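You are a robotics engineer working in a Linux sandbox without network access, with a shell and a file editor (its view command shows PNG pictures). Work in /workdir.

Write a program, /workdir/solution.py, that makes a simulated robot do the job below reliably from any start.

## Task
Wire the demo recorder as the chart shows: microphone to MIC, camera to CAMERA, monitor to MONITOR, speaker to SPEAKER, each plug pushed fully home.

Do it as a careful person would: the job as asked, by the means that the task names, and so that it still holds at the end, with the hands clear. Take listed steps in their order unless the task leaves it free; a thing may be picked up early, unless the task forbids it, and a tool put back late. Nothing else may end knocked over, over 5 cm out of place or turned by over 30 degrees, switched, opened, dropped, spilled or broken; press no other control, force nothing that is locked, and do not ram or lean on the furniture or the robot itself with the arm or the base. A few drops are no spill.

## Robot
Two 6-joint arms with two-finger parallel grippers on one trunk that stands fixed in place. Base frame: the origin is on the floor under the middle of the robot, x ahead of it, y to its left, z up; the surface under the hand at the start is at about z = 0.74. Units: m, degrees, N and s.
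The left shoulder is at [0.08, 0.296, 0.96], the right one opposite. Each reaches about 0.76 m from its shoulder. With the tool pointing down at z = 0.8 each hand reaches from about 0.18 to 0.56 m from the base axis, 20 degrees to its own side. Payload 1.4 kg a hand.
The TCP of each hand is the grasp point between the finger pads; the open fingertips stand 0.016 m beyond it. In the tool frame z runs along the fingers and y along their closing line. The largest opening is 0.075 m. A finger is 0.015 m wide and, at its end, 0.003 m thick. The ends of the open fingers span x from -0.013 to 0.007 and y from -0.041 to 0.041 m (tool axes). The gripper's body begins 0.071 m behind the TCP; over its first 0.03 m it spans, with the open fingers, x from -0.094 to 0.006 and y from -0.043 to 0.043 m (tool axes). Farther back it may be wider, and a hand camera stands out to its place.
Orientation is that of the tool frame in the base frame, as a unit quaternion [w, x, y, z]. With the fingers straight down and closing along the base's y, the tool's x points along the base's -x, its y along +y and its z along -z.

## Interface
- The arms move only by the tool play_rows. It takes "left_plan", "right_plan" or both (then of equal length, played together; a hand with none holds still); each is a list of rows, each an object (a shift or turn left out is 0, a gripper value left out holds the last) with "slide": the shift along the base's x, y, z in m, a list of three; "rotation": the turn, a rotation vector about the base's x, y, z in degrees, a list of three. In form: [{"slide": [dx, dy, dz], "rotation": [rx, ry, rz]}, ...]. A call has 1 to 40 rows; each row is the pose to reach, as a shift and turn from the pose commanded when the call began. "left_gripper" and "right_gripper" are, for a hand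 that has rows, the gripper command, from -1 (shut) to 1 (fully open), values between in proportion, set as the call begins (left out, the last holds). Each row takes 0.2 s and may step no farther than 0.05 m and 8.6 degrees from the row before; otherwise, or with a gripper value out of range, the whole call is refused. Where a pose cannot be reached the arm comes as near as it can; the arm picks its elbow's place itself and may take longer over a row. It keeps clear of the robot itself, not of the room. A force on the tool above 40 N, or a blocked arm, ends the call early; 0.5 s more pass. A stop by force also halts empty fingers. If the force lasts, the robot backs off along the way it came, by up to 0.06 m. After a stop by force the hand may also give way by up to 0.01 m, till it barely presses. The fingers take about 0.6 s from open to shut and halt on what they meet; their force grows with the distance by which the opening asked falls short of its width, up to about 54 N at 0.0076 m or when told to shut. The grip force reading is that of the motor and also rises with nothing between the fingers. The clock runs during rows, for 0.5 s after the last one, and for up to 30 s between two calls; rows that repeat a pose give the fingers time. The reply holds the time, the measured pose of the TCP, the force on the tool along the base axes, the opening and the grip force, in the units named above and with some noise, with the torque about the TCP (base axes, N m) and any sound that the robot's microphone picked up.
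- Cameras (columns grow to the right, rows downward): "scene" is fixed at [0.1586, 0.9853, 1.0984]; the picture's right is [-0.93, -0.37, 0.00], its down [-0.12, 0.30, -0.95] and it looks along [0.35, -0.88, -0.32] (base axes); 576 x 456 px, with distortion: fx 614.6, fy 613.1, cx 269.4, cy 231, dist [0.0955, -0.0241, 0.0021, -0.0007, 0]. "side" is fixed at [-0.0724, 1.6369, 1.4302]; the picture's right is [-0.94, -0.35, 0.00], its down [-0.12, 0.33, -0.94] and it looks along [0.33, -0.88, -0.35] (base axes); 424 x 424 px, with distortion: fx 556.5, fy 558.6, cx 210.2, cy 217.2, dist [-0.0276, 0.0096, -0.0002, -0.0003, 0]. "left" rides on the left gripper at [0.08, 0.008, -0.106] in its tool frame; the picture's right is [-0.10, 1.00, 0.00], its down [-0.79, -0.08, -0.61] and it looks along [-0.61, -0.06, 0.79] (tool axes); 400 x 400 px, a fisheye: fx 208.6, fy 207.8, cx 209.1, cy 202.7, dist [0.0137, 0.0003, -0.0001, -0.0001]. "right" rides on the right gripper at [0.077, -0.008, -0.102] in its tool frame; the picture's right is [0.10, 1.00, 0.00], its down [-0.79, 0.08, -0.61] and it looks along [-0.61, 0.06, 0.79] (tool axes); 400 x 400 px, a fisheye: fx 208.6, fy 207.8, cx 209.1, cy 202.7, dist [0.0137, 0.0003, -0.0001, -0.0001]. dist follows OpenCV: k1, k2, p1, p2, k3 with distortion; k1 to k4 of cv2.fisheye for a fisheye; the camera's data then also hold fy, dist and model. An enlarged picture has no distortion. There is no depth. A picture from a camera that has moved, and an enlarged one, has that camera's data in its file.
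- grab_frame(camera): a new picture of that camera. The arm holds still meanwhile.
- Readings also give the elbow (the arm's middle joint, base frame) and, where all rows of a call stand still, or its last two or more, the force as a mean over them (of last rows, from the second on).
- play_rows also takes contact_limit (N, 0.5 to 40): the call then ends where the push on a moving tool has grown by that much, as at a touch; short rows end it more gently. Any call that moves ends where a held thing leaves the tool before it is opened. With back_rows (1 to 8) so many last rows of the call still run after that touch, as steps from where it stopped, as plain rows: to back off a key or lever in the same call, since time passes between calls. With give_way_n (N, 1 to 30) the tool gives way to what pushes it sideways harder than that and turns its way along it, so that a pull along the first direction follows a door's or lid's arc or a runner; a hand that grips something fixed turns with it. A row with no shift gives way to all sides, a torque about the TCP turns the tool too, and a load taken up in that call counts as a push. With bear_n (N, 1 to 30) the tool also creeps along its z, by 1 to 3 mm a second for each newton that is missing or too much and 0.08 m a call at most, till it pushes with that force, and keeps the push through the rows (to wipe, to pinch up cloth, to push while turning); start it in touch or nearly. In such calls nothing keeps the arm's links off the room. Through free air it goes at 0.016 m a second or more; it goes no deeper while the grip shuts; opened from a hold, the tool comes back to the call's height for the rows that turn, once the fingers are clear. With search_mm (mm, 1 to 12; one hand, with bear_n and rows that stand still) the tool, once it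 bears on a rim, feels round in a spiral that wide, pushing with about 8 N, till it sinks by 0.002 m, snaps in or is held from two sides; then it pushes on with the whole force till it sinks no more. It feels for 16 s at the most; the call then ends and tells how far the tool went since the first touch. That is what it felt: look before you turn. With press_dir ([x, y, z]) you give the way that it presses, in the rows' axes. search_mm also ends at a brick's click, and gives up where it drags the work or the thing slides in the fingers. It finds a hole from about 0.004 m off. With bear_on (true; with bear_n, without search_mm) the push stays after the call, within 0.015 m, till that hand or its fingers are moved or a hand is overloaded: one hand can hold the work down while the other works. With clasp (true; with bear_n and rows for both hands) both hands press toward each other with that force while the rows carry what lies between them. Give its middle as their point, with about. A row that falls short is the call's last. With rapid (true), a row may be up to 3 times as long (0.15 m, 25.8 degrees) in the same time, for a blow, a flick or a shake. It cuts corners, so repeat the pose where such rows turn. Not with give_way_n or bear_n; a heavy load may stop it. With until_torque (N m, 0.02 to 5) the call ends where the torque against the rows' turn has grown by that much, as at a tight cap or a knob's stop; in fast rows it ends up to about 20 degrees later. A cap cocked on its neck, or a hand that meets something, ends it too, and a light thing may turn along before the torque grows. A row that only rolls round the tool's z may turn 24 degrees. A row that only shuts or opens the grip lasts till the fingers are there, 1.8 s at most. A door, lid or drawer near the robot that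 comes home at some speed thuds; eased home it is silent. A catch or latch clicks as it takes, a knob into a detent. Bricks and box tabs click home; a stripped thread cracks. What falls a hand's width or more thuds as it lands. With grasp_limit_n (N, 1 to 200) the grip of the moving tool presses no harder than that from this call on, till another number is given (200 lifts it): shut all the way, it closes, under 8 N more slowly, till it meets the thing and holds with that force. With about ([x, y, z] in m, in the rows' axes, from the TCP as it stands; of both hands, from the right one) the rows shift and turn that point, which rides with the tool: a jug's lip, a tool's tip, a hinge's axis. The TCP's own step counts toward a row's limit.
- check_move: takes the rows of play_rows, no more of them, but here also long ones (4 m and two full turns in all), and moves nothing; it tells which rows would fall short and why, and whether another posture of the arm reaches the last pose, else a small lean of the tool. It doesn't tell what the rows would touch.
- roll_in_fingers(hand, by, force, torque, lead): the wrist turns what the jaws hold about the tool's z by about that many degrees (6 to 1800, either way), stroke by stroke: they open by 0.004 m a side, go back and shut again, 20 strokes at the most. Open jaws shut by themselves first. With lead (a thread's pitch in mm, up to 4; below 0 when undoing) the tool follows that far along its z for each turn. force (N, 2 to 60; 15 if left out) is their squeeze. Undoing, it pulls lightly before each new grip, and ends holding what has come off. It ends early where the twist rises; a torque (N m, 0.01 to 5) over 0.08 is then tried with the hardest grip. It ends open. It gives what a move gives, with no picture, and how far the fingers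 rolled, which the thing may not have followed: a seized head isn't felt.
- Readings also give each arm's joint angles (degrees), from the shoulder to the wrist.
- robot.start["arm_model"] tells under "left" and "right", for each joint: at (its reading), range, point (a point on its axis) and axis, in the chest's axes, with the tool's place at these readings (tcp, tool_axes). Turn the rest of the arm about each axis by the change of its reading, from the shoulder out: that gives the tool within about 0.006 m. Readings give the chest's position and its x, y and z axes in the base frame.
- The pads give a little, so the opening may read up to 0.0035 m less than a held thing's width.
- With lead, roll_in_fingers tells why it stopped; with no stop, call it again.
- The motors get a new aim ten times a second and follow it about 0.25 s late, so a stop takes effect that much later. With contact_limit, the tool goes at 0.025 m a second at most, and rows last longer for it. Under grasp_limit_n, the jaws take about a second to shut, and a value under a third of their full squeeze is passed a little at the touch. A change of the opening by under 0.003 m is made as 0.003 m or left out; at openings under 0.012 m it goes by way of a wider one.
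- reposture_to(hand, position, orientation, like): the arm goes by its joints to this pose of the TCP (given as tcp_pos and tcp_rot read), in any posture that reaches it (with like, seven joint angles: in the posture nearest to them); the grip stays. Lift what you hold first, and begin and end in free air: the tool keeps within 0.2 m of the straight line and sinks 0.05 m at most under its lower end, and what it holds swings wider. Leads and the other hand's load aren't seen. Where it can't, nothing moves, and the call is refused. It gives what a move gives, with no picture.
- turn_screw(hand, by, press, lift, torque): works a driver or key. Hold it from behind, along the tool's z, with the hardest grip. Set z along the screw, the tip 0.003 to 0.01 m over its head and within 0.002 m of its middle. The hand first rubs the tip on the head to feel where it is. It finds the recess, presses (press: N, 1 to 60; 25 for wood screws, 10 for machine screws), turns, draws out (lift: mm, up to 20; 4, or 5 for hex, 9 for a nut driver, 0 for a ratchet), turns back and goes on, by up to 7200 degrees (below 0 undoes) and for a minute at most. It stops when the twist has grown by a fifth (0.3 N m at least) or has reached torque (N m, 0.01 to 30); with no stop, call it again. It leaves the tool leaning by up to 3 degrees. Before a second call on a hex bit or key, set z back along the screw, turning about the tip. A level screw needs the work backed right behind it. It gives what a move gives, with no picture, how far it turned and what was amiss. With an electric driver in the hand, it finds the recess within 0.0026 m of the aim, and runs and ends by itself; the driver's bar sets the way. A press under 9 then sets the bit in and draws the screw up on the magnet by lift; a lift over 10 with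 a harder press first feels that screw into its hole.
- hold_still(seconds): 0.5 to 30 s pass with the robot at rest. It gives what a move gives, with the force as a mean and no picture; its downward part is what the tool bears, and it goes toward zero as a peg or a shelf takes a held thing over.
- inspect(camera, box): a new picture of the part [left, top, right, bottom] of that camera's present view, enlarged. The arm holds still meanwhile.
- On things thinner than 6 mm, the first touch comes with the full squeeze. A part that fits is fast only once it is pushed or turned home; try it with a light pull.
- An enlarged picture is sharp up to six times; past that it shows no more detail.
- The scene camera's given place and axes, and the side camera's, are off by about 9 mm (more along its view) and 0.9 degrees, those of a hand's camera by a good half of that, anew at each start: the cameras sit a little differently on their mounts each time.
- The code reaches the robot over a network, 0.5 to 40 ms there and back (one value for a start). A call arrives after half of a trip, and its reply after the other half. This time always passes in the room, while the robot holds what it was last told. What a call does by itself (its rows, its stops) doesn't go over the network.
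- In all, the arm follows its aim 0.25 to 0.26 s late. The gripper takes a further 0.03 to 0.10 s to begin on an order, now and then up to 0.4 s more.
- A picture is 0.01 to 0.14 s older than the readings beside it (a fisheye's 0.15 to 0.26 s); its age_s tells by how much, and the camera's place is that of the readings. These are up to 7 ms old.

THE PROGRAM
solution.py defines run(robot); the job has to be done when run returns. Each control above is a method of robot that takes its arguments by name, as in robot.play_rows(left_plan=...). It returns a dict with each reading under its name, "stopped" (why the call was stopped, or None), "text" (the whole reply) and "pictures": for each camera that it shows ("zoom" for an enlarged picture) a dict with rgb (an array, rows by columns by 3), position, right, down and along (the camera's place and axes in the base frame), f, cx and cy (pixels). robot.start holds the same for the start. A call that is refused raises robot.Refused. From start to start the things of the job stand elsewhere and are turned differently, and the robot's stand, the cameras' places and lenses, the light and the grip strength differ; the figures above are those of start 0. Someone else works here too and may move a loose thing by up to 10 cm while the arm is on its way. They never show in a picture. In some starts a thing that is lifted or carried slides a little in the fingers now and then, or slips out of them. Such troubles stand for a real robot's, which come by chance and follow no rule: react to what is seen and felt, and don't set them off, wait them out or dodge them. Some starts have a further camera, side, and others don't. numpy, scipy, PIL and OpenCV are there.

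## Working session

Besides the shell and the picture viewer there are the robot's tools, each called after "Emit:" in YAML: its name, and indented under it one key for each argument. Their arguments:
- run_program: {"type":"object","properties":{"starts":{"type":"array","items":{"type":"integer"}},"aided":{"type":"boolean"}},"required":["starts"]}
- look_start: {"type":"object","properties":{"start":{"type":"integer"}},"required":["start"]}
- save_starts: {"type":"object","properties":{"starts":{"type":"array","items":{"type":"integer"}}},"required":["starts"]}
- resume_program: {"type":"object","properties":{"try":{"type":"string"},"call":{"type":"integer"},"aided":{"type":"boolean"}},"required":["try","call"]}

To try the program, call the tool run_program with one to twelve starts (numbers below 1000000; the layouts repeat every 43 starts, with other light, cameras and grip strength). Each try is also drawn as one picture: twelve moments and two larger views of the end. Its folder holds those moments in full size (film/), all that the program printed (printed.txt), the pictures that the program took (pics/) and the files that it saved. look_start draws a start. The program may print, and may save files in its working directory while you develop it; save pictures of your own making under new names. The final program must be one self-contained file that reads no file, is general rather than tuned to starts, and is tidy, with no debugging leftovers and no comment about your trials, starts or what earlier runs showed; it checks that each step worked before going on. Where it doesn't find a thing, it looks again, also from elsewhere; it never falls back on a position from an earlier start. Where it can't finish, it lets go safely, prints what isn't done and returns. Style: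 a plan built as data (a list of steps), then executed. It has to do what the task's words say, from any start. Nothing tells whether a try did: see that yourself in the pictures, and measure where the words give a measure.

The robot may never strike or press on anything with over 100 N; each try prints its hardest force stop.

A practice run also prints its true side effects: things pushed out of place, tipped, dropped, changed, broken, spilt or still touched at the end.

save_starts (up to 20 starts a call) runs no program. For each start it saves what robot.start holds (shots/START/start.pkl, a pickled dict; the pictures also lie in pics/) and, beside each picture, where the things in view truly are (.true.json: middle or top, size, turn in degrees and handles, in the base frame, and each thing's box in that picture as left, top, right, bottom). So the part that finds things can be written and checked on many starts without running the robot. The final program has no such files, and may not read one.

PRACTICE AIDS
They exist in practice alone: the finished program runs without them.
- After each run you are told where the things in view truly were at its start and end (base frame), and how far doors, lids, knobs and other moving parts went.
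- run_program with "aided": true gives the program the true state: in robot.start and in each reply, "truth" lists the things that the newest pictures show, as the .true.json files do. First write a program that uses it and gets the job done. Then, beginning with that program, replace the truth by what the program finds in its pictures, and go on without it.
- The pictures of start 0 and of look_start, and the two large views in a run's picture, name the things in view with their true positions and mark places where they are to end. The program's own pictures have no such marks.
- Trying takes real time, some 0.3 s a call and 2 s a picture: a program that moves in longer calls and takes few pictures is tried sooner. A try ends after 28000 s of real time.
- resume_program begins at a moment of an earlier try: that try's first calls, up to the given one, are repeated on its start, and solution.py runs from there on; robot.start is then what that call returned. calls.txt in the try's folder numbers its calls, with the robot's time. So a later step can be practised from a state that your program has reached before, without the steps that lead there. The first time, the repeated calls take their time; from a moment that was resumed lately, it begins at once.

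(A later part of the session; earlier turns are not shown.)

```bash
cd /workdir; sed -n 271,520p src/e_job.py; cat tools/s.sh tools/t.sh dev/v.py tools/film.py
```

```text
        x, y = plug[:2, 3]
        rise = arm.side * max(arm.side * y, 0.35)
        way = []
        for place in ((x + 0.05, (y + rise) / 2, 0.15), (0.06, rise, 0.31), (0.15, lane, 0.3), (0.08, lane, 0.21),
                      (0, lane, 0.11), (-0.1, lane, 0.04)):
            poses = (level(*place, share * arm.azimuth(place)) @ grip_pose(-0.04, 0, 0, 0, pitch)
                     for pitch in (-24, -12, 0, 12, 24, 36) for share in (0, 0.5, 1))
            way += itertools.islice((one for one in poses if arm.reach(one, spare=0.004) is not None), 1)
        self.take(arm, lead, plug, grip)
        arm.go(*way, stride=0.016)
        self.lay_down(arm, lead)

    # -- putting a plug in

    def carry(self, arm, step):
        """Brings the held plug before its socket; a first plug draws the lead after it, along the bench."""
        start, end, side = arm.grip[1, 3], socket_pose(step.socket)[1, 3], arm.side
        front = grip_pose(-0.1, end + 0.025 * side, 0.06, 0, -30)
        if step.stage is not None and side * (start - end) > 0.08:
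            heading = side * max(-95, side * arm.azimuth((step.track, start)) - 100)
            arm.go(grip_pose(step.track, start - 0.03 * side, 0.15, heading, -10),
                   grip_pose(step.track, end, 0.15, -95 * side, -10), grip_pose(-0.085, end, 0.1, -30 * side, -15), front)
        else:
            arm.travel(front)

    def see_hold(self, arm, lead, held, view, grip, spread):
        """The plug's pose in the grip, from a picture of it in the fingers."""
        hidden, best = arm.hidden(view, 0.0005), (held, 0)
        for pitch in (0, 10, -10, 20, -20):
            plug, agreed = fit_plug(view, lead, grip @ pose(turn=(0, pitch * DEG, 0)) @ held, spread, hidden,
                                    (0.003, 0.002, 0.001, 0.001))
            if agreed > best[1] + 0.05:
                best = inverse(grip) @ plug, agreed
            if best[1] > 0.85:
                break
        held, agreed = best
        if agreed < 0.5 or np.linalg.norm(gap(held, np.eye(4))[3:]) > 9 * DEG or abs(held[2, 3]) > 0.004:
            raise Trouble("the plug has slid in the fingers")
        return held

    def feel(self, arm, tip):
        """The true pose of the plug's tip while the arm bends under its push."""
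        for search in (0.015, 0.03, 0.009):
            grip = arm.grip_under_load(search)
            if grip is not None:
                return grip @ tip
        raise Trouble("the panel is out of sight")

    def push(self, arm, tip, seen, places, forces):
        """Leads the plug's tip, level, from where it was seen through these places, pushing with these forces."""
        bend, path = arm.grip @ tip @ inverse(seen), [arm.joints]
        strains = [arm.strain((arm.grip @ tip)[:3, 3], force) for force in forces]
        for place in places:
            path.append(arm.joints_for(bend @ pose(place) @ inverse(tip), path[-1])[0])
        arm.follow(np.add(arm.led(path[1:]), strains))

    def touch(self, arm, lead, tip, place):
        """Brings the plug's tip straight up to a place on the panel and sets it on lightly; its pose there."""
        for distance in (0.026, 0.016, 0.006):
            arm.go(pose(place - distance * AHEAD) @ inverse(tip), stride=0.008)
            if distance < 0.02:
                arm.register([arm.look()], 0.007)
        if not self.holds(arm, lead):
            raise Trouble("the plug has slipped out")
        self.push(arm, tip, arm.grip @ tip, place + np.outer(np.arange(-3, 4) * 0.001, AHEAD),
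                  np.outer((0, 0, 0, 0, 1, 2.5, FORCES[0]), AHEAD))
        return self.feel(arm, tip)

    def measure_hold(self, arm, step, held):
        """Where the plug truly sits in the grip: seen against the bench, and its tip touched on the panel."""
        lead, above = step.lead, socket_pose(step.socket)[:3, 3] + (0, 0, 0.01)
        if not self.holds(arm, lead):
            raise Trouble("the plug has slipped out")
        view, grip = arm.zoom(apply(arm.grip @ held, (0.004, 0, 0)), 0.032), arm.grip
        held = self.see_hold(arm, lead, held, view, grip, IN_FINGERS)
        for _ in range(3):
            seen = self.touch(arm, lead, held @ tip_of(lead), above)[:3, 3]
            arm.relax()
            clear = 0.005 < seen[2] - SOCKET_HEIGHT < 0.02
            if clear:
                held = self.see_hold(arm, lead, held @ pose(-seen[0] * AHEAD), view, grip, (0.0003, *IN_FINGERS[1:]))
            if clear and seen[0] < 0.0045:
                return held
            above = above + (0, 0, 0.8 * (SOCKET_HEIGHT + 0.01 - seen[2]))
        raise Missed("the plug's tip did not meet the panel")

    def enter(self, arm, lead, tip, centre):
        """Feels for the socket with the plug's tip until that sinks in; its pose then."""
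        share, aim = np.linspace(0, 1, 36), centre
        spiral = np.sin(np.pi * share)[:, None] * np.c_[0 * share, np.cos(24 * share), np.sin(24 * share)]
        for radius in (0.0025, 0.003, 0.004, 0.004, 0.006, 0.009):
            seen = self.touch(arm, lead, tip, aim)
            miss = (seen[:3, 3] - centre) * ACROSS
            if seen[0, 3] < lead.entry and np.linalg.norm(miss) < radius:
                self.push(arm, tip, seen, centre + radius * spiral, np.outer([2.5] * 35 + [FORCES[0]], AHEAD))
                seen = self.feel(arm, tip)
            if seen[0, 3] > lead.entry and np.linalg.norm((seen[:3, 3] - centre) * ACROSS) < 0.006:
                return seen
            aim = aim - 0.7 * miss
            arm.relax()
        raise Missed("the plug did not find the socket")

    def press_home(self, arm, step, tip, seen):
        """Feeds the plug in with no more force than it takes, rocking it where it sticks, till it snaps home."""
        centre = socket_pose(step.socket)[:3, 3] + DROOP
        level_now, held_force, stride = 0, FORCES[0], 0.003
        for _ in range(40):
            force, depth = FORCES[level_now], seen[0, 3]
            if force > STEADY_FORCE:
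                aside = (0, 0, 2 * (level_now % 3 - 1) * (force == FORCES[-1]))
                forces = np.outer((18, force, force, force, 16), AHEAD) + aside
            else:
                forces = force * AHEAD + (ROCKING if force > 12 else ROCKING[:1])
            places = centre + (depth + stride) * AHEAD + np.outer(forces[:, 0] - held_force, BENDING)
            held_force = 0
            with suppress(Trouble):
                self.push(arm, tip, seen, places, forces)
                held_force = forces[-1, 0]
            seen = self.feel(arm, tip)
            stride = np.clip(1.3 * (seen[0, 3] - depth), 0.002, 0.006)
            level_now += seen[0, 3] - depth < 0.0012
            if seen[0, 3] > 0.003:
                self.lodged.add(step)
            elif force > 12 and step not in self.lodged:
                arm.relax()
                raise Missed("the plug stood on the socket's rim")
            if arm.heard_snap or level_now == len(FORCES) or seen[0, 3] > step.lead.pin_length + 0.005:
                break
        arm.relax()

    def insert(self, arm, step, held):
        """Carries the held plug to its socket, finds that with its tip, pushes the plug home and lets go."""
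        centre, arm.heard_snap = socket_pose(step.socket)[:3, 3] + DROOP, False
        for tries_left in (2, 1, 0):
            self.carry(arm, step)
            try:
                held = self.measure_hold(arm, step, held)
                tip = held @ tip_of(step.lead)
                self.press_home(arm, step, tip, self.enter(arm, step.lead, tip, centre))
                return self.let_go(arm, step)
            except Missed:
                if not tries_left:
                    raise
                arm.go(pose(-0.025 * AHEAD) @ arm.grip)

    def let_go(self, arm, step):
        """Leaves the plug in its socket; it is home if it snapped and stayed, or if its body is flush with the panel."""
        y = socket_pose(step.socket)[1, 3]
        arm.set_opening(self.span(step.lead))
        arm.go(pose((-0.02, 0, 0.05)) @ arm.grip)
        plug = self.seen_in_socket(arm, step)
        if plug is None or -plug[0, 3] - BODY_END > (0.005 if arm.heard_snap else 0.0005):
            raise Trouble("the plug is not home")
        self.obstacles.append(((-0.05, 0), (y - 0.011, y + 0.011), (0.03, 0.048)))
        self.last_seen.pop(step.lead, None)

    def seen_in_socket(self, arm, step):
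        """The pose of the plug that sticks in the step's socket, or None."""
        lead, home, fits = step.lead, socket_pose(step.socket) @ pose((-BODY_END, 0, 0)), [(None, 0)]
        for x, aside, z, pitch in ((-0.075, 0, 0.095, -18), (-0.06, -0.015, 0.11, -28), (-0.04, 0.015, 0.12, -32)):
            try:
                arm.travel(grip_pose(x, home[1, 3] + aside, z, 0, pitch), opening=FULL_OPENING)
            except Trouble:
                continue
            arm.register([arm.look()], 0.007)
            view = arm.zoom(apply(home, (-0.01, 0, 0)), 0.045)
            for out in np.arange(0, lead.pin_length, 0.006):
                fits.append(fit_plug(view, lead, home @ pose(-out * AHEAD), IN_SOCKET, arm.hidden(view, 0.001)))
            if max(agreed for _, agreed in fits) > 0.8:
                break
        plug, agreed = max(fits, key=lambda result: result[1])
        return plug if agreed > 0.55 else None

    def push_again(self, arm, step, plug):
        """Takes a plug that sticks in its socket and pushes it home."""
        held = pose((PINCH, 0, 0))
        grip, tip = pose(plug[:3, 3]) @ inverse(held), held @ tip_of(step.lead)
        arm.go(raised(grip, 0.03), opening=self.span(step.lead))
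        for height in (0.008, 0):
            arm.register([arm.look()])
            arm.go(raised(grip, height), stride=0.008)
        arm.set_opening(0)
        if not self.holds(arm, step.lead):
            raise Trouble("the fingers did not get the plug")
        arm.heard_snap = False
        self.press_home(arm, step, tip, self.feel(arm, tip))
        self.let_go(arm, step)

    # -- the steps of the plan

    def recover(self, arm, step):
        """After a mishap: lays down what the hand holds, or leaves it in its socket, and lifts the hand."""
        arm.relax()
        if arm.opening > 0.003 and arm.reading("finger_force") > 20 and step not in self.lodged:
            with suppress(Trouble):
                x, y = arm.grip[:2, 3]
                if x > -0.12 and abs(y) < 0.32:
                    arm.go(pose((-0.125 - x, 0, 0)) @ arm.grip)
                self.lay_down(arm, step.lead)
        arm.set_opening(max(arm.opening, self.span(step.lead)))
        with suppress(Trouble):
            arm.go(raised(arm.grip, max(0.005, 0.07 - arm.grip[2, 3])))

    def attempt(self, arm, step):
        """One try at a step; False if it only got the plug ready."""
        plug = self.seen_in_socket(arm, step) if step in self.lodged else None
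        if plug is not None:
            self.push_again(arm, step, plug)
            return True
        self.lodged.discard(step)
        first = step.stage is not None
        usual = (-0.06, 0.39 * arm.side) if first else (-0.13, 0.22 * arm.side)
        plug = self.find_plug(arm, step.lead, first, usual)
        if step.neighbour and step.neighbour not in self.set_aside:
            if self.in_the_way(arm, step, plug):
                self.lay_aside(arm, step.neighbour, plug[:2, 3])
                return False
            self.set_aside.add(step.neighbour)
        grip = self.choose_grasp(arm, step.lead, plug, (0,), (0, 5, -3), (0,), (0, 7, -7, 14, -14, 21, -21))
        if grip is None or plug[2, 2] < 0.5:
            self.turn_round(arm, step, plug)
            return False
        self.insert(arm, step, self.take(arm, step.lead, plug, grip))
        return True

    def connect(self, step):
        """Carries out one step of the plan, beginning it anew after a mishap."""
        arm, trouble = self.arms[step.hand], Trouble("the plug could not be turned round")
        if arm.name not in self.ready:
            self.calibrate(arm)
        for _ in range(8):
            try:
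                if self.attempt(arm, step):
                    return
            except Trouble as mishap:
                trouble = mishap
                with suppress(Trouble):
                    self.recover(arm, step)
        raise trouble

    def park(self, arm):
        """Swings an arm to its side, high over the bench and clear of the devices."""
        to_row = inverse(arm.row)
        if arm.side * arm.tool_read[1, 3] > 0.38 and arm.tool_read[2, 3] > BENCH_HEIGHT + 0.17:
            return
        for x, y, z in ((0.28, 0.45, 0.95), (0.2, 0.42, 1.05), (0.26, 0.3, 1.05)):
            with suppress(Trouble):
                return arm.travel(to_row @ grip_pose(x, arm.side * y, z, 20 * arm.side, -32), opening=FULL_OPENING)
#!/bin/bash
# s.sh RUN SOCKET [lines]: condensed trace from a step on
a=$(grep "== step $2" /workdir/runs/$1/trace.txt | head -1 | awk '{print $1}')
W=${W:-140} /workdir/tools/t.sh $1 $a | sed -n "/== step $2/,\$p" | grep -v "press_home (\|see_hold (\|seen_in_socket (\|^ *[0-9]* spot#[0-9]* \[\]" | head -${3:-40}
#!/bin/bash
# t.sh RUN [from-call] [to-call]: short trace
f=$(ls -d /workdir/runs/$1 /workdir/runs/$1* 2>/dev/null | sort | head -1)/trace.txt
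awk -v a=${2:-0} -v b=${3:-99999} '$1+0>=a && $1+0<=b && $1 ~ /^[0-9]+$/' $f | grep -v "identify (" | grep -v " reg \[" | grep -v "calibrate True" | grep -v "take False\|survey False" | sed 's/ rows F/ F/; s/read \[[^]]*\]//; s/  */ /g; s/the commanded pose is now the measured one//; s/the left arm was stopped://; s/the right arm was stopped://' | cut -c1-${W:-150}
# v.py run [tags or indices...] : montage of kept pictures with fitted plugs
from k import *
L={'red':RED,'grey':GREY,'black':BLACK,'green':GREEN}
K=load(sys.argv[1]); sel=sys.argv[4:]; ims=[]; lab=[]
def want(i,k):
    for s in sel:
        if '-' in s and s[0].isdigit():
            a,b=s.split('-')
            if int(a)<=i<=int(b): return True
        elif s==k['tag'] or s==str(i): return True
    return not sel
for i,k in enumerate(K):
    if not want(i,k): continue
    im=bgr(k['v'])
    if k.get('P') is not None:
        o=draw_plug(im.copy(),k['v'],L[k['lead']],k['P']); im=cv2.addWeighted(im,0.5,o,0.5,0)
    ims.append(cv2.resize(im,None,fx=400/im.shape[1],fy=400/im.shape[1],interpolation=cv2.INTER_AREA) if k['tag'] in('scene','side') else im[::-1,::-1]); lab.append(f"{i} {k['tag']}")
montage(ims,int(sys.argv[2]),'/workdir/out/m1.png',float(sys.argv[3]),lab); print(len(K),len(ims))
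# film.py RUN idx... : selected film moments, large
import sys,glob,cv2; sys.path.insert(0,'/workdir/tools')
from montage import montage
f=sorted(glob.glob(f'/workdir/runs/{sys.argv[1]}/film/*.png')); print([x.split('/')[-1] for x in f])
sel=[f[int(i)] for i in sys.argv[2:]]
montage([cv2.imread(x) for x in sel],3,'/workdir/out/m1.png',0.75,[x.split('/')[-1] for x in sel])
```

```bash
cd /workdir; tools/s.sh 030_start8625 MIC 70; ls runs/030_start8625 runs/030_start8625/film
```

```text
 0 == step MIC
 0 rows ['(500.0 45.0 740.0 | 0.0 0.0 0.0)', '(510.0 55.0 740.0 | -12.0 0.0 0.0)', '(495.0 30.0 740.0 | 12.0 0.0 0.0)', '(490.0 15.0 740.0 |
 3 reg#0 find_devices True [ 2.9 14.1 -8.1 0.8 2.2 -0.2]
 9 tips True [-1.1 -1.7 2.6 0.1 -0.3 0.7]
 19 calibrated left row (509.3 26.3 761.7 | 0.2 -3.1 -1.3)
 21 spot#8 [('0.95', '0 380 170'), ('0.42', '97 396 20')]
 22 plug (0.1 380.1 7.5 | 169.5 0.5 -0.6)
 23 spot#11 [('0.68', '-18 310 -140')]
 23 in the way False
 26 fit#12 take (0.5 379.2 7.4 | 169.5 0.4 0.1) q 0.97 rel (-0.5 0.9 0.1 | -0.1 0.4 0.1)
 29 took at (0.1 380.1 4.4 | -10.5 24.0 -0.0) w 13.8
 33 laid (-132.2 219.1 63.1 | 108.3 24.2 -0.3)
 35 spot#13 [('0.97', '-131 221 -100'), ('0.41', '-67 371 0')]
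 36 plug (-131.2 221.8 7.7 | -98.6 1.8 0.1)
 39 fit#16 take (-131.1 220.9 7.4 | -99.3 -0.4 -0.0) q 0.96 rel (0.8 0.2 0.1 | -0.7 -0.4 -0.0)
 42 took at (-130.3 227.7 6.4 | -98.6 0.0 0.0) w 14.0
 44 hold (6.1 0.1 1.1 | -0.3 -1.5 -0.0)
 51 touch (0.2 84.6 50.4 | -0.2 0.1 -0.0) F 4 f [-10. 2. 2.] w 14.0 from [-3.2 -1.4 1. ]
 52 hold (5.9 0.2 1.2 | -0.4 -1.4 0.1)
 59 touch (5.9 84.4 41.3 | 0.2 -0.3 -0.6) F 4 f [-6. 2. -1.] w 14.0 from [-4.1 -1.2 1. ]
 76 [play_rows] heard: snap
 83 in socket (-15.1 84.1 40.1 | 0.0 -0.4 0.0)
 83 DONE MIC
 83 == step microphone
 89 spot#34 [('0.65', '-20 286 70')]
 91 spot#35 [('0.60', '-21 285 70')]
 92 plug (-18.6 283.9 7.5 | 64.3 1.0 0.0)
 95 fit#38 take (-19.5 283.4 7.4 | 64.3 0.0 0.0) q 0.84 rel (-0.8 0.6 0.1 | -0.0 0.0 0.0)
 96 !! connect/attempt/turn_round/take something lies under the fingers
 96 recover w 30.4
 102 spot#40 [('0.60', '-20 287 70')]
 103 plug (-17.9 283.9 7.3 | 64.1 1.1 0.1)
 106 fit#43 take (-17.4 285.9 7.3 | 66.8 0.3 -0.0) q 0.78 rel (2.0 0.5 -0.1 | 2.7 0.3 -0.0)
 107 !! connect/attempt/turn_round/take something lies under the fingers
 107 recover w 30.0
 113 spot#45 [('0.70', '-21 287 80')]
 114 plug (-18.5 284.2 7.1 | 72.3 0.8 -0.0)
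 117 fit#48 take (-19.6 284.2 7.4 | 72.5 -0.1 0.0) q 0.84 rel (-0.4 1.1 0.0 | 0.2 -0.1 0.0)
 118 !! connect/attempt/turn_round/take something lies under the fingers
 118 recover w 30.8
 124 spot#50 [('0.68', '-21 285 80')]
 125 plug (-17.9 284.4 7.0 | 72.3 0.8 -0.1)
 128 fit#53 take (-18.6 285.1 7.4 | 73.1 -0.1 0.0) q 0.81 rel (0.4 0.9 0.0 | 0.8 -0.1 0.0)
 129 !! connect/attempt/turn_round/take something lies under the fingers
 129 recover w 31.2
 135 spot#55 [('0.67', '-21 285 80')]
 136 plug (-18.4 284.4 7.0 | 72.2 0.8 -0.1)
 139 fit#58 take (-19.4 284.3 7.4 | 72.4 0.1 0.0) q 0.84 rel (-0.4 0.9 0.0 | 0.2 0.1 0.0)
 140 !! connect/attempt/turn_round/take something lies under the fingers
 140 recover w 30.8
 146 spot#60 [('0.69', '-20 286 80')]
 147 plug (-19.8 284.1 6.9 | 71.9 1.4 -0.0)
 150 fit#63 take (-19.4 284.3 7.4 | 72.6 0.0 -0.1) q 0.90 rel (0.4 -0.3 0.0 | 0.7 0.0 -0.1)
 151 !! connect/attempt/turn_round/take something lies under the fingers
 151 recover w 30.4
 157 spot#65 [('0.69', '-21 286 80')]
 158 plug (-18.6 284.3 7.1 | 72.4 0.7 -0.2)
 161 fit#68 take (-19.4 284.5 7.4 | 72.7 -0.2 0.0) q 0.79 rel (-0.1 0.8 0.0 | 0.3 -0.2 0.0)
 162 !! connect/attempt/turn_round/take something lies under the fingers
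 162 recover w 31.2
 168 spot#70 [('0.69', '-21 286 80')]
 169 plug (-17.5 284.4 7.1 | 72.5 0.7 -0.1)
 172 fit#73 take (-18.8 285.1 7.4 | 73.3 -0.1 -0.0) q 0.80 rel (0.2 1.4 0.1 | 0.8 -0.1 -0.0)
 173 !! connect/attempt/turn_round/take something lies under the fingers
 173 recover w 30.8
 177 == step CAMERA
 179 spot#75 [('0.58', '-78 179 -140'), ('0.56', '100 373 60')]
 181 spot#76 [('0.93', '-78 180 -140')]
 182 plug (-77.4 180.2 5.9 | -138.0 2.4 -0.5)
 185 fit#80 take (-77.1 181.5 6.1 | -137.6 1.1 0.1) q 0.96 rel (-1.0 -0.7 0.1 | 0.4 1.1 0.1)
runs/030_start8625:
calls.txt
film
film.png
keep.pkl
log.pkl
pics
printed.txt
snap_CAMERA.pkl
snap_MIC.pkl
snap_MONITOR.pkl
snap_SPEAKER.pkl
snap_cal_left.pkl
snap_cal_right.pkl
snap_microphone.pkl
snap_monitor.pkl
snap_speaker.pkl
solution.py
trace.txt

runs/030_start8625/film:
00_0s.png
01_42s.png
02_91s.png
03_128s.png
04_183s.png
05_256s.png
06_402s.png
07_561s.png
08_695s.png
09_820s.png
10_1018s.png
11_1148s.png
```

```bash
cd /workdir; tools/s.sh 030_start20 MIC 70
```

```text
 0 == step MIC
 0 rows ['(440.0 -20.0 740.0 | 3.0 0.0 0.0)', '(445.0 -5.0 740.0 | -9.0 0.0 0.0)', '(430.0 -30.0 740.0 | 15.0 0.0 0.0)', '(425.0 -50.0 740.0
 3 reg#0 find_devices True [-14.5 -20.6 3.2 -5.3 -0.3 5.6]
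 9 tips True [-2.4 -2.3 1. -0. -0. 0. ]
 19 calibrated left row (446.0 -0.5 731.4 | -2.6 -0.1 4.7)
 21 spot#8 [('0.91', '-78 240 -160')]
 23 spot#9 [('0.96', '-77 240 -160')]
 24 plug (-78.0 240.0 7.2 | -159.2 0.3 0.2)
 25 spot#12 [('0.93', '-13 329 -160')]
 25 in the way False
 28 fit#13 take (-78.2 239.9 7.5 | -159.2 0.6 0.1) q 0.97 rel (0.3 0.1 0.1 | -0.0 0.6 0.1)
 31 took at (-78.0 240.0 5.5 | 20.8 12.0 0.0) w 13.5
 35 laid (-134.1 219.0 66.0 | 92.2 12.3 -0.1)
 37 spot#14 [('0.95', '-132 219 -120')]
 38 plug (-132.5 219.5 7.6 | -116.5 1.6 0.2)
 41 fit#18 take (-132.9 219.2 7.4 | -116.8 -0.3 -0.0) q 0.96 rel (0.4 -0.2 0.1 | -0.4 -0.3 -0.0)
 44 took at (-129.8 224.9 6.2 | -116.5 3.0 0.0) w 13.4
 46 hold (7.6 0.1 1.8 | -0.0 -7.4 -0.1)
 53 touch (1.2 84.0 50.2 | -0.1 0.4 0.0) F 4 f [-10. 3. 0.] w 13.4 from [-2.5 -0.8 -0. ]
 54 hold (6.3 0.2 2.2 | -0.3 -4.2 -0.1)
 61 touch (9.3 84.5 41.5 | 0.7 -0.6 -0.5) F 4 f [-5. 2. -2.] w 13.4 from [-3.7 -1. -0.5]
 78 [play_rows] heard: snap
 85 in socket (-15.3 83.8 40.1 | -0.1 -1.0 -0.0)
 85 DONE MIC
 85 == step microphone
 87 spot#32 [('0.98', '-88 241 70')]
 88 plug (-88.8 239.5 7.4 | 70.5 1.7 -0.1)
 91 fit#35 take (-89.3 238.9 7.4 | 70.7 -0.3 -0.0) q 0.93 rel (-0.8 0.2 0.1 | 0.2 -0.3 -0.0)
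 94 took at (-90.8 233.9 6.4 | 70.5 0.0 0.0) w 13.5
 96 hold (7.8 0.0 0.7 | 0.3 -5.0 -0.0)
 103 touch (2.1 254.5 49.5 | -0.1 0.6 0.2) F 4 f [-9. 0. 2.] w 13.5 from [-3.5 -1.2 0.2]
 104 !! connect/attempt/insert/measure_hold/see_hold the plug has slid in the fingers
 104 recover w 13.5
 114 spot#46 [('0.97', '-118 256 30')]
 115 plug (-118.3 256.2 7.5 | 31.2 2.2 -0.2)
 118 fit#49 take (-118.8 256.2 7.4 | 31.2 -0.3 -0.0) q 0.99 rel (-0.5 0.2 0.1 | -0.0 -0.3 -0.0)
 121 took at (-123.4 253.1 6.4 | 31.2 0.0 0.0) w 13.5
 123 hold (7.4 -0.4 0.6 | 0.2 -5.2 -0.0)
 130 touch (1.3 254.1 50.0 | -0.4 0.1 0.0) F 4 f [-10. -0. 1.] w 13.5 from [-4.2 -1.4 -0.8]
 131 hold (6.0 -0.4 1.0 | -0.1 -0.8 0.1)
 138 touch (4.9 254.6 41.3 | 0.0 -0.7 -0.1) F 4 f [-4. 0. -1.] w 13.5 from [-1.6 -0.5 0.1]
 159 [play_rows] heard: snap
 166 in socket (-15.5 255.0 40.1 | -0.3 -1.9 -0.1)
 166 DONE microphone
 166 == step CAMERA
 168 spot#65 [('0.90', '-17 327 -160')]
 170 spot#66 [('0.95', '-16 328 -160')]
 171 plug (-15.4 328.7 5.5 | -161.5 -0.7 -0.6)
 174 fit#70 take (-14.3 328.6 6.0 | -162.0 -1.0 0.1) q 0.90 rel (-1.0 0.5 0.0 | -0.5 -1.0 0.1)
 177 took at (-15.4 328.7 7.0 | 4.5 -10.0 0.0) w 20.2
 181 laid (-133.4 319.4 68.6 | 92.6 -9.7 -0.6)
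 183 spot#72 [('0.95', '-137 313 -110')]
 184 plug (-136.1 314.3 5.9 | -109.7 -0.1 1.1)
 187 fit#76 take (-136.4 315.3 6.0 | -108.4 -0.6 0.2) q 0.84 rel (-0.9 -0.6 -0.0 | 1.4 -0.6 0.2)
 187 fit#77 take (-138.6 315.5 10.6 | -111.3 -0.2 89.5) q 0.49 rel (-0.3 0.1 2.7 | 0.2 -1.5 -0.5)
 190 took at (-134.1 319.9 6.4 | -95.7 0.0 0.0) w 20.2
 192 hold (8.8 -0.1 -1.5 | 0.1 -2.4 0.2)
 199 touch (2.7 28.7 50.9 | -0.1 -0.1 -0.1) F 4 f [-8. 3. 1.] w 20.0 from [-4.1 -0.8 -1. ]
 200 hold (6.2 -0.1 -0.4 | -0.1 -2.1 0.2)
 207 touch (2.5 28.0 40.3 | -0.0 0.3 -0.2) F 4 f [-9. 4. 1.] w 20.0 from [-3.8 -0.1 -0.1]
 216 [play_rows] heard: snap
 223 in socket (-15.3 28.4 40.0 | 0.4 1.0 -0.0)
 223 DONE CAMERA
 223 == step camera
 225 spot#82 [('0.95', '-147 197 100')]
 226 plug (-147.7 196.0 5.7 | 103.2 0.6 -1.5)
 229 fit#86 take (-147.6 195.1 5.9 | 103.4 -0.3 -0.0) q 0.98 rel (-0.9 0.1 -0.1 | 0.2 -0.3 -0.0)
 232 took at (-147.7 196.0 4.4 | -76.8 24.0 0.0) w 20.0
 236 laid (-109.5 220.9 66.0 | -131.1 24.6 -0.1)
 238 spot#87 [('0.96', '-111 209 80')]
```

```bash
cd /workdir; tools/t.sh 030_start20 236 270; python3 dev/v.py 030_start20 3 1.0 87-92
```

```text
 236 laid (-109.5 220.9 66.0 | -131.1 24.6 -0.1)
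 238 spot#87 [('0.96', '-111 209 80')]
 239 plug (-111.8 208.9 5.9 | 83.4 0.3 -1.3)
 242 fit#91 take (-113.0 209.1 6.0 | 84.0 -0.4 -0.1) q 0.86 rel (0.1 1.2 -0.0 | 0.5 -0.4 -0.1)
 243 !! connect/attempt/take something lies under the fingers
 243 recover w 36.9
 249 spot#93 [('0.97', '-111 209 80')]
 250 plug (-112.0 208.9 5.7 | 83.6 -0.1 -1.0)
 253 fit#97 take (-112.7 209.3 6.0 | 83.8 -0.7 -0.1) q 0.87 rel (0.4 0.8 -0.0 | 0.2 -0.7 -0.1)
 254 !! connect/attempt/take something lies under the fingers
 254 recover w 36.9
 260 spot#99 [('0.97', '-112 209 80')]
 261 plug (-112.0 209.0 5.8 | 83.7 -0.1 -1.0)
 264 fit#103 take (-112.8 209.2 6.0 | 83.9 -0.7 -0.1) q 0.86 rel (0.1 0.8 -0.0 | 0.2 -0.7 -0.1)
 265 !! connect/attempt/take something lies under the fingers
 265 recover w 36.9
190 6
```

View /workdir/out/m1.png

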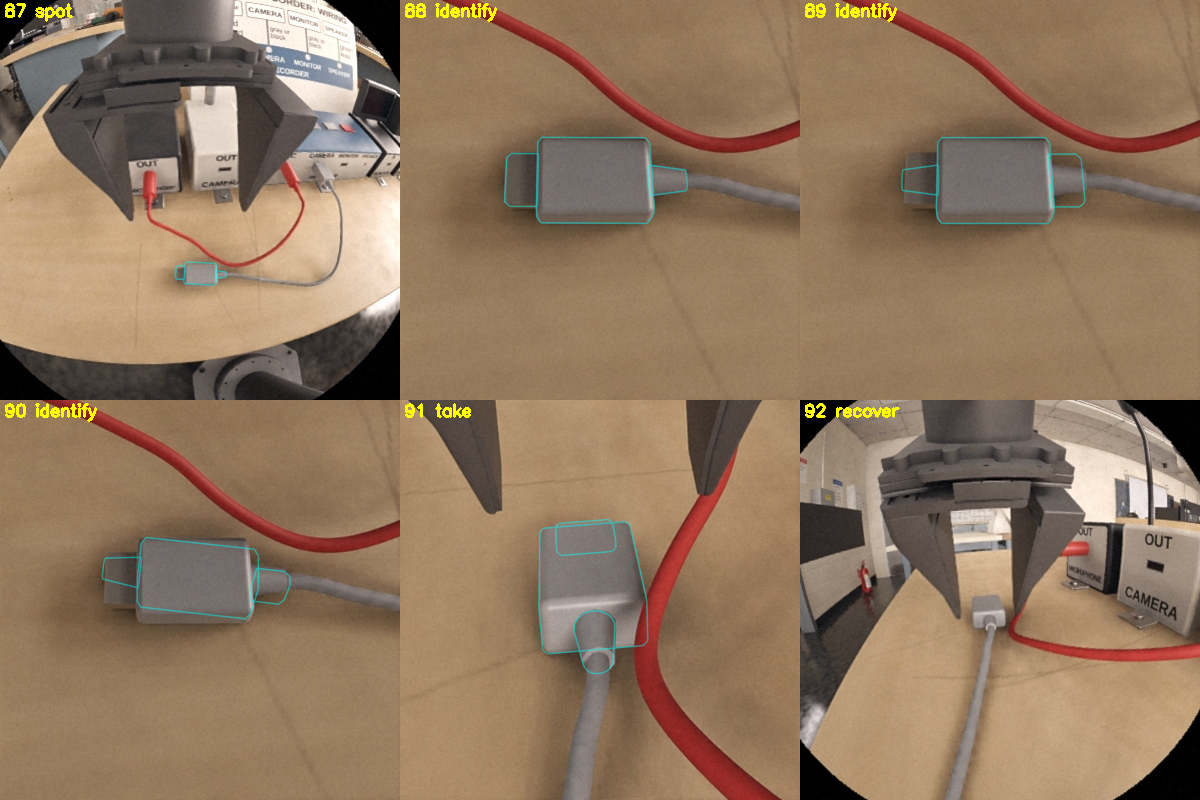

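```bash
cd /workdir; python3 dev/v.py 030_start8625 3 1.0 8 11 13 34 35 38 39 75 76
```

```text
477 9
```

View /workdir/out/m1.png

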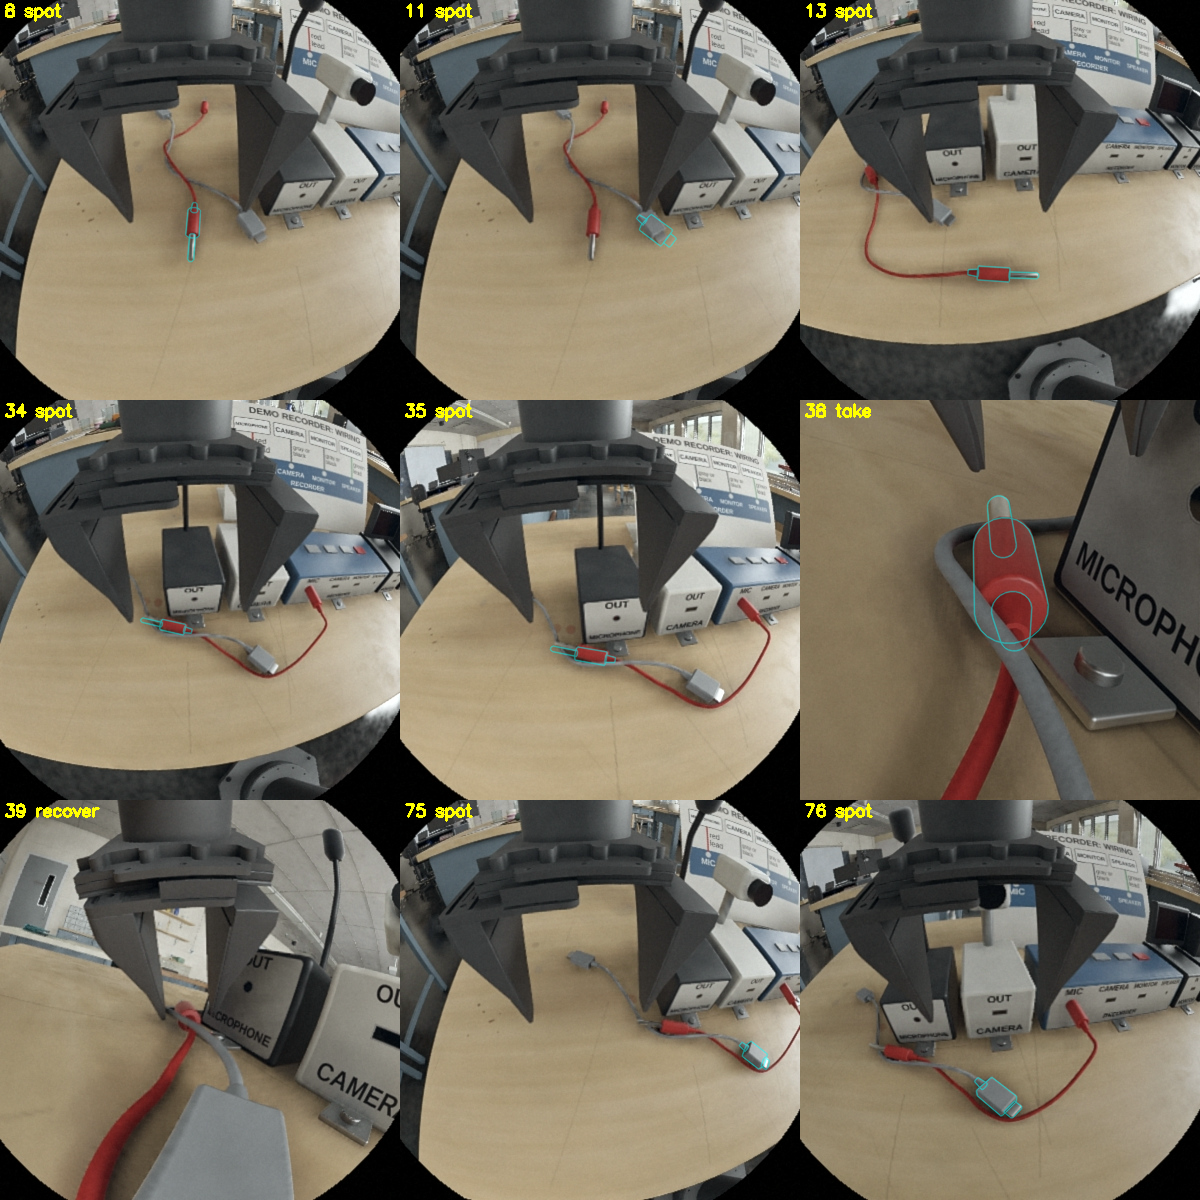

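```bash
cd /workdir; tools/t.sh 030_start8637 19 330 | grep -v "press_home (\|see_hold (\|seen_in_socket (\|touch (\|enter (" | head -70
```

```text
 19 calibrated left row (454.0 137.3 734.3 | 1.8 0.8 -0.5)
 21 spot#9 [('0.74', '6 405 180')]
 22 plug (5.9 405.4 7.5 | 176.4 0.6 0.0)
 23 in the way True
 25 spot#12 [('0.94', '-89 303 -150')]
 27 spot#13 [('0.96', '-88 304 -150'), ('0.42', '-201 169 -90')]
 28 plug (-87.6 305.3 5.5 | -152.9 0.5 -0.3)
 31 fit#17 take (-87.9 305.4 5.9 | -153.1 -0.8 0.1) q 0.98 rel (0.2 -0.3 -0.1 | -0.2 -0.8 0.1)
 34 took at (-87.6 305.3 4.4 | 27.1 24.0 -0.0) w 20.2
 39 laid aside (-137.1 499.3 67.4 | -0.3 23.7 0.0)
 41 spot#18 [('0.79', '-132 501 180')]
 43 spot#19 [('0.94', '7 405 180'), ('0.40', '50 408 10')]
 44 plug (5.7 405.1 7.8 | 176.5 1.2 -0.0)
 47 fit#22 take (5.8 405.0 7.5 | 176.3 0.5 0.0) q 0.95 rel (-0.1 0.1 0.1 | -0.1 0.5 0.0)
 50 took at (5.7 405.1 4.4 | -3.5 24.0 0.0) w 13.6
 54 laid (-131.8 219.9 65.7 | 125.4 24.5 -0.2)
 56 spot#23 [('0.96', '-133 218 -80'), ('0.87', '-67 424 -130'), ('0.41', '-131 380 10')]
 57 plug (-133.3 219.8 7.7 | -78.9 1.6 -0.1)
 60 fit#26 take (-133.3 219.8 7.4 | -79.5 -0.3 -0.0) q 0.94 rel (0.1 -0.0 0.1 | -0.6 -0.3 -0.0)
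 63 took at (-134.5 225.7 6.4 | -78.9 0.0 0.0) w 13.9
 65 hold (6.9 -0.1 1.8 | -0.5 -1.2 0.1)
 73 hold (7.2 -0.1 1.7 | -0.6 -1.2 0.3)
 101 [play_rows] heard: snap
 108 in socket (-16.0 83.8 40.1 | 0.4 -1.1 -0.0)
 108 DONE MIC
 108 == step microphone
 110 spot#34 [('0.95', '-135 258 100')]
 111 plug (-134.3 257.5 7.7 | 94.9 3.3 -0.3)
 114 fit#37 take (-134.9 255.9 7.4 | 95.8 -0.3 -0.0) q 0.94 rel (-1.5 0.8 0.1 | 0.9 -0.3 -0.0)
 117 took at (-133.7 251.5 6.4 | 94.9 0.0 0.0) w 13.9
 119 hold (6.3 -0.0 1.5 | -0.5 -0.7 0.0)
 127 hold (6.3 -0.0 1.5 | -0.5 -0.7 0.1)
 153 [play_rows] heard: snap
 160 in socket (-15.4 254.9 40.0 | 0.2 -0.7 -0.1)
 160 DONE microphone
 160 == step CAMERA
 162 spot#45 [('0.97', '-139 503 180')]
 163 plug (-138.1 503.5 5.9 | 175.7 2.7 -0.1)
 167 fit#50 take (-141.5 503.4 5.9 | 179.5 4.9 0.0) q 0.66 rel (3.4 0.3 -0.1 | 3.8 4.9 0.0)
 167 fit#51 take (-137.8 499.7 10.5 | -174.7 0.5 90.4) q 0.44 rel (-0.6 0.0 -3.7 | -0.5 9.6 0.3)
 170 took at (-132.1 503.0 6.4 | 154.7 0.0 0.0) w 20.5
 174 !! connect/attempt/insert/measure_hold/see_hold the plug has slid in the fingers
 174 recover w 20.2
 184 spot#57 [('0.96', '-121 53 -10'), ('0.74', '-179 212 70')]
 185 plug (-120.4 53.9 6.5 | -9.5 1.3 0.3)
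 188 fit#62 take (-124.5 54.1 6.0 | -14.2 0.1 0.2) q 0.44 rel (-4.1 -0.5 0.0 | -4.7 0.1 0.2)
 188 fit#63 take (-120.7 53.3 10.6 | 7.4 -0.1 90.7) q 0.42 rel (-0.2 0.1 0.7 | 0.1 16.8 0.7)
 189 [play_rows] left hand out of reach, approached as far as the arm can: row 3 (row 3: the arm would meet the robot's body; short by 0.007 m and 0.0
 189 !! connect/attempt/take/go  out of reach
 189 recover w 37.0
 195 spot#65 [('0.97', '-121 53 -10'), ('0.75', '-179 212 70')]
 196 plug (-120.3 53.8 6.3 | -9.8 1.5 0.8)
 199 fit#70 take (-124.3 54.0 6.0 | -14.0 -0.0 0.2) q 0.43 rel (-4.0 -0.5 0.0 | -4.2 -0.0 0.2)
 199 fit#71 take (-121.0 53.3 10.5 | 7.7 0.0 90.7) q 0.40 rel (-0.6 0.0 0.6 | -0.0 17.6 0.7)
 202 took at (-126.2 54.8 6.4 | -9.8 0.0 0.0) w 20.5
 204 !! connect/attempt/insert/measure_hold/see_hold the plug has slid in the fingers
 204 recover w 20.3
 214 spot#78 [('0.95', '-119 47 -20'), ('0.66', '-185 198 70')]
 215 plug (-118.2 47.3 6.2 | -16.6 1.1 0.4)
 218 fit#83 take (-122.6 48.1 6.0 | -17.1 0.7 -0.1) q 0.46 rel (-4.5 -0.5 -0.0 | -0.5 0.7 -0.1)
 218 fit#84 take (-118.2 47.0 10.5 | 2.8 0.1 90.3) q 0.38 rel (0.1 0.0 0.3 | -0.1 19.4 0.2)
 221 took at (-123.9 49.0 6.4 | -16.6 0.0 0.0) w 20.2
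 223 !! connect/attempt/insert/measure_hold/see_hold the plug has slid in the fingers
 223 recover w 20.2
 233 spot#91 [('0.96', '-118 49 -10'), ('0.64', '-187 195 70')]
 234 plug (-117.9 49.5 6.2 | -12.5 1.4 0.0)
 237 fit#96 take (-122.9 49.9 6.0 | -13.9 0.6 -0.1) q 0.44 rel (-4.9 -0.6 0.0 | -1.4 0.6 -0.1)
 237 fit#97 take (-117.7 49.1 10.6 | 6.5 0.0 90.4) q 0.35 rel (0.3 0.1 0.3 | -0.0 18.9 0.4)
 240 took at (-123.8 50.7 6.4 | -12.5 0.0 0.0) w 20.2
 242 !! connect/attempt/insert/measure_hold/see_hold the plug has slid in the fingers
```

```bash
cd /workdir; tools/t.sh 030_start23 19 200 | grep -v "press_home (\|see_hold (\|seen_in_socket (\|touch (\|enter (" | head -40
```

```text
 19 calibrated left row (507.0 -88.0 769.0 | 1.5 -2.8 -4.0)
 21 spot#8 [('0.93', '10 385 180'), ('0.41', '50 391 10')]
 23 spot#10 [('0.94', '21 382 180'), ('0.40', '61 387 10')]
 24 plug (21.0 381.9 7.6 | -176.4 1.3 -0.1)
 25 spot#13 [('0.86', '167 422 180'), ('0.59', '-94 403 -170')]
 25 in the way False
 28 fit#14 take (15.2 385.7 7.4 | -176.2 0.0 0.1) q 0.72 rel (5.6 -4.2 0.0 | 0.1 0.0 0.1)
 31 took at (21.0 381.9 4.4 | 3.6 24.0 -0.0) w 13.4
 35 laid (-137.2 220.6 63.1 | 86.0 24.3 0.3)
 37 spot#15 [('0.93', '-138 218 -120')]
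 38 plug (-138.0 218.6 7.4 | -124.3 1.7 -0.7)
 41 fit#19 take (-137.0 219.2 7.4 | -124.5 -0.3 -0.0) q 0.96 rel (-1.0 0.5 0.0 | -0.1 -0.3 -0.0)
 44 took at (-134.6 223.6 6.4 | -124.3 0.0 0.0) w 13.4
 45 [play_rows] heard: thud, thud
 46 hold (5.9 -0.2 1.2 | -0.2 -0.7 0.0)
 54 hold (6.1 -0.2 1.2 | -0.2 -0.8 0.1)
 72 [play_rows] heard: snap
 79 in socket (-16.1 83.9 40.2 | 0.6 -1.0 -0.0)
 79 DONE MIC
 79 == step microphone
 81 spot#27 []
 83 spot#28 []
 85 spot#29 []
 87 spot#30 []
 89 spot#31 []
 91 spot#33 []
 93 spot#35 []
 93 !! connect/attempt/find_plug no loose red plug was found
 93 recover w 74.9
 99 spot#37 []
 101 spot#38 []
 103 spot#39 []
 105 spot#40 []
 107 spot#41 []
 109 spot#43 []
 111 spot#45 []
 111 !! connect/attempt/find_plug no loose red plug was found
 111 recover w 74.9
 117 spot#47 []
 119 spot#48 []
```

```bash
cd /workdir; python3 dev/v.py 030_start8637 3 1.0 18 45 50 57 58 62; cp out/m1.png out/m2.png; python3 dev/v.py 030_start23 3 1.0 8 13 15
```

```text
210 6
259 3
```

View /workdir/out/m2.png

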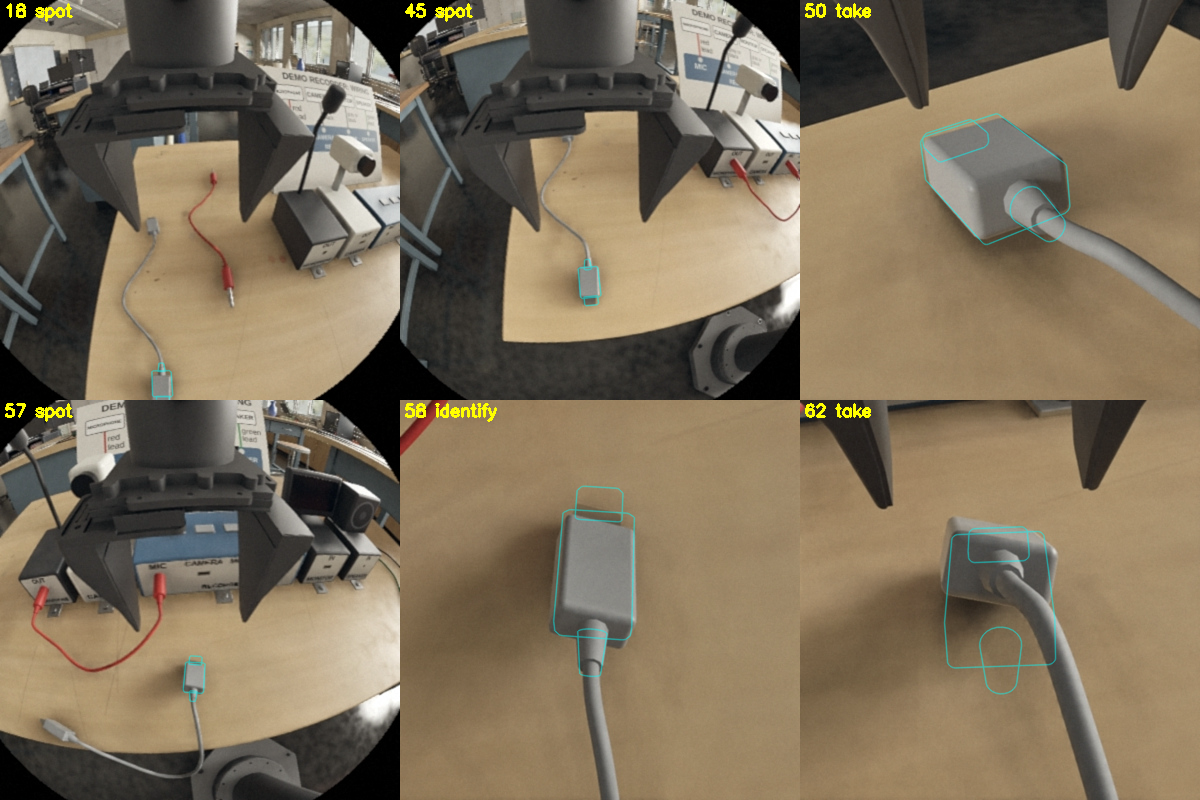

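View /workdir/out/m1.png

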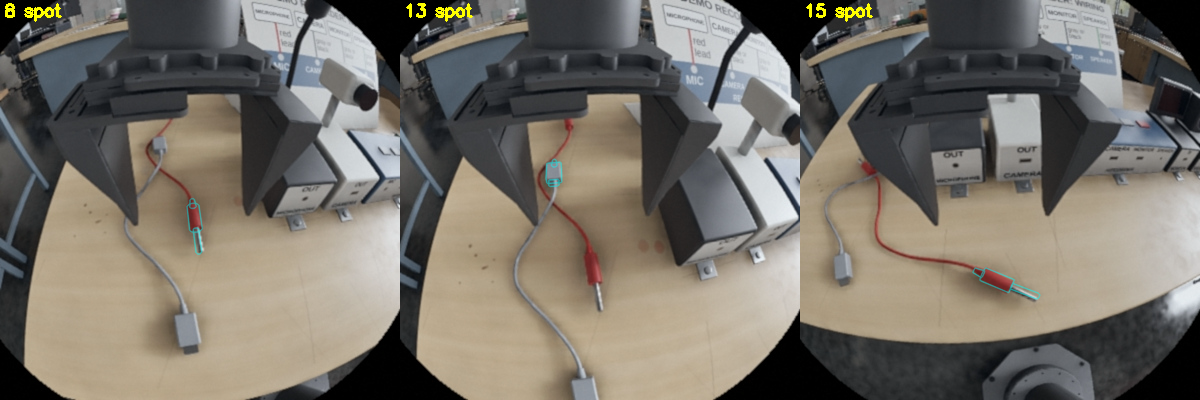

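```bash
cd /workdir
cat tools/build.sh dev/k.py tools/ed.py; cat dev/t_cross.py | head -40; ls dev
```

```text
#!/bin/bash
# build.sh [extra files]: concatenate src parts (+ extras) into solution.py and dev/lib.py
cd /workdir; cat src/[a-y]_*.py > dev/lib.py; cat dev/lib.py "$@" > solution.py; python3 -c "import ast;ast.parse(open('solution.py').read())"
import sys, pickle; sys.path[:0]=['/workdir/dev','/workdir/tools']
import numpy as np, cv2
from lib import *
from montage import montage
np.set_printoptions(suppress=True, linewidth=170, precision=2)
def load(run):
    import glob
    run=glob.glob(f'/workdir/runs/{run}*')[0].split('/')[-1]
    K=pickle.load(open(f'/workdir/runs/{run}/keep.pkl','rb'))
    for k in K:
        v=View.__new__(View); v.__dict__.update(k['view']); v.rgb=np.float32(v.rgb if v.rgb.ndim==3 else cv2.imdecode(v.rgb,1)); k['v']=v
        if 'hidden' in k: k['hidden']=np.unpackbits(k['hidden'])[:160000].reshape(400,400)>0
    return K
def bgr(v): return np.ascontiguousarray(np.uint8(np.clip(v.rgb if hasattr(v,'rgb') else v,0,255))[...,::-1])
def draw_plug(im,v,lead,P,col=(255,255,0)):
    for s in plug_solids(lead):
        h=cv2.convexHull(np.int32(v.project(apply(P,s))*16)); cv2.polylines(im,[h],True,col,1,cv2.LINE_AA,shift=4)
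    return im
def hid(k,margin=0.002):
    v=k['v']; tool=v.frame@inverse(k['mount'])
    return v.cover(apply(tool,s) for s in hand_solids(k['opening'],margin))
def show(T): return '(%.1f %.1f %.1f | %.1f %.1f %.1f)' % (*T[:3, 3] * 1000, *Rotation.from_matrix(T[:3, :3]).as_euler('ZYX', degrees=True))
A,B,C,D,J,Z=['/workdir/src/'+n for n in('a_geometry.py','b_panels.py','c_arm.py','d_plugs.py','e_job.py','z_run.py')]
T='/workdir/dev/trace.py'
def sub(path, old, new):
    s=open(path).read(); assert s.count(old)==1,(path,old,s.count(old)); open(path,'w').write(s.replace(old,new))
def method(path, name, new):
    """replace a whole method/function by new text"""
    import re
    s=open(path).read(); m=re.search(r'^( *)def %s\(.*?(?=^\1(?:def|@|# --|class)|^\S|\Z)'%name,s,re.S|re.M); assert m,name
    body=m.group(0); tail=body[len(body.rstrip('\n')):]
    open(path,'w').write(s[:m.start()]+(new.strip('\n')+tail if new.strip() else '')+s[m.end():])
from k import *
import glob,re
L={'red':RED,'grey':GREY,'black':BLACK,'green':GREEN}
ims=[];lab=[]
for d in sorted(glob.glob('/workdir/runs/02[456]_start*')):
    run=d.split('/')[-1]; K=load(run); T=open(d+'/trace.txt').read()
    for a,b in(('red','grey'),('black','green')):
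        i=next((i for i,k in enumerate(K) if k['tag']=='identify' and k['lead']==a),None)
        if i is None: continue
        j=max(j for j in range(i) if K[j]['tag']=='spot'); k=K[j]; v=k['v']; P=k['P']
        fr=level(0,P[1,3],0.003,0); xs,ys=(-0.15,0.25),(-0.12,0.12)
        A,B=(plastic_on(v,L[c],k['hidden'],fr,xs,ys) for c in(a,b))
        im=np.uint8(np.dstack([B,B,A])*255)[::-1,::-1]
        ims.append(np.ascontiguousarray(im)); lab.append(run[9:]+a[:1])
montage(ims,13,'/workdir/out/m1.png',0.55,lab)
_resume.py
aims.py
base.py
common.py
e1.py
e2.py
e3.py
e4.py
e5.py
e6.py
err1.py
err2.py
err3.py
fric.py
harness.py
k.py
lay.py
lib.py
map1.py
map2.py
map3.py
map4.py
map5.py
map6.py
moved.py
panel.py
replay.py
t_aside.py
t_blk.py
t_box.py
t_cross.py
t_dev.py
t_find.py
t_half.py
t_load.py
t_meas.py
t_meas2.py
t_pin.py
t_plug.py
t_reg.py
t_res.py
t_row.py
t_turn.py
t_turn2.py
t_way.py
trace.py
v.py
x1.py
```

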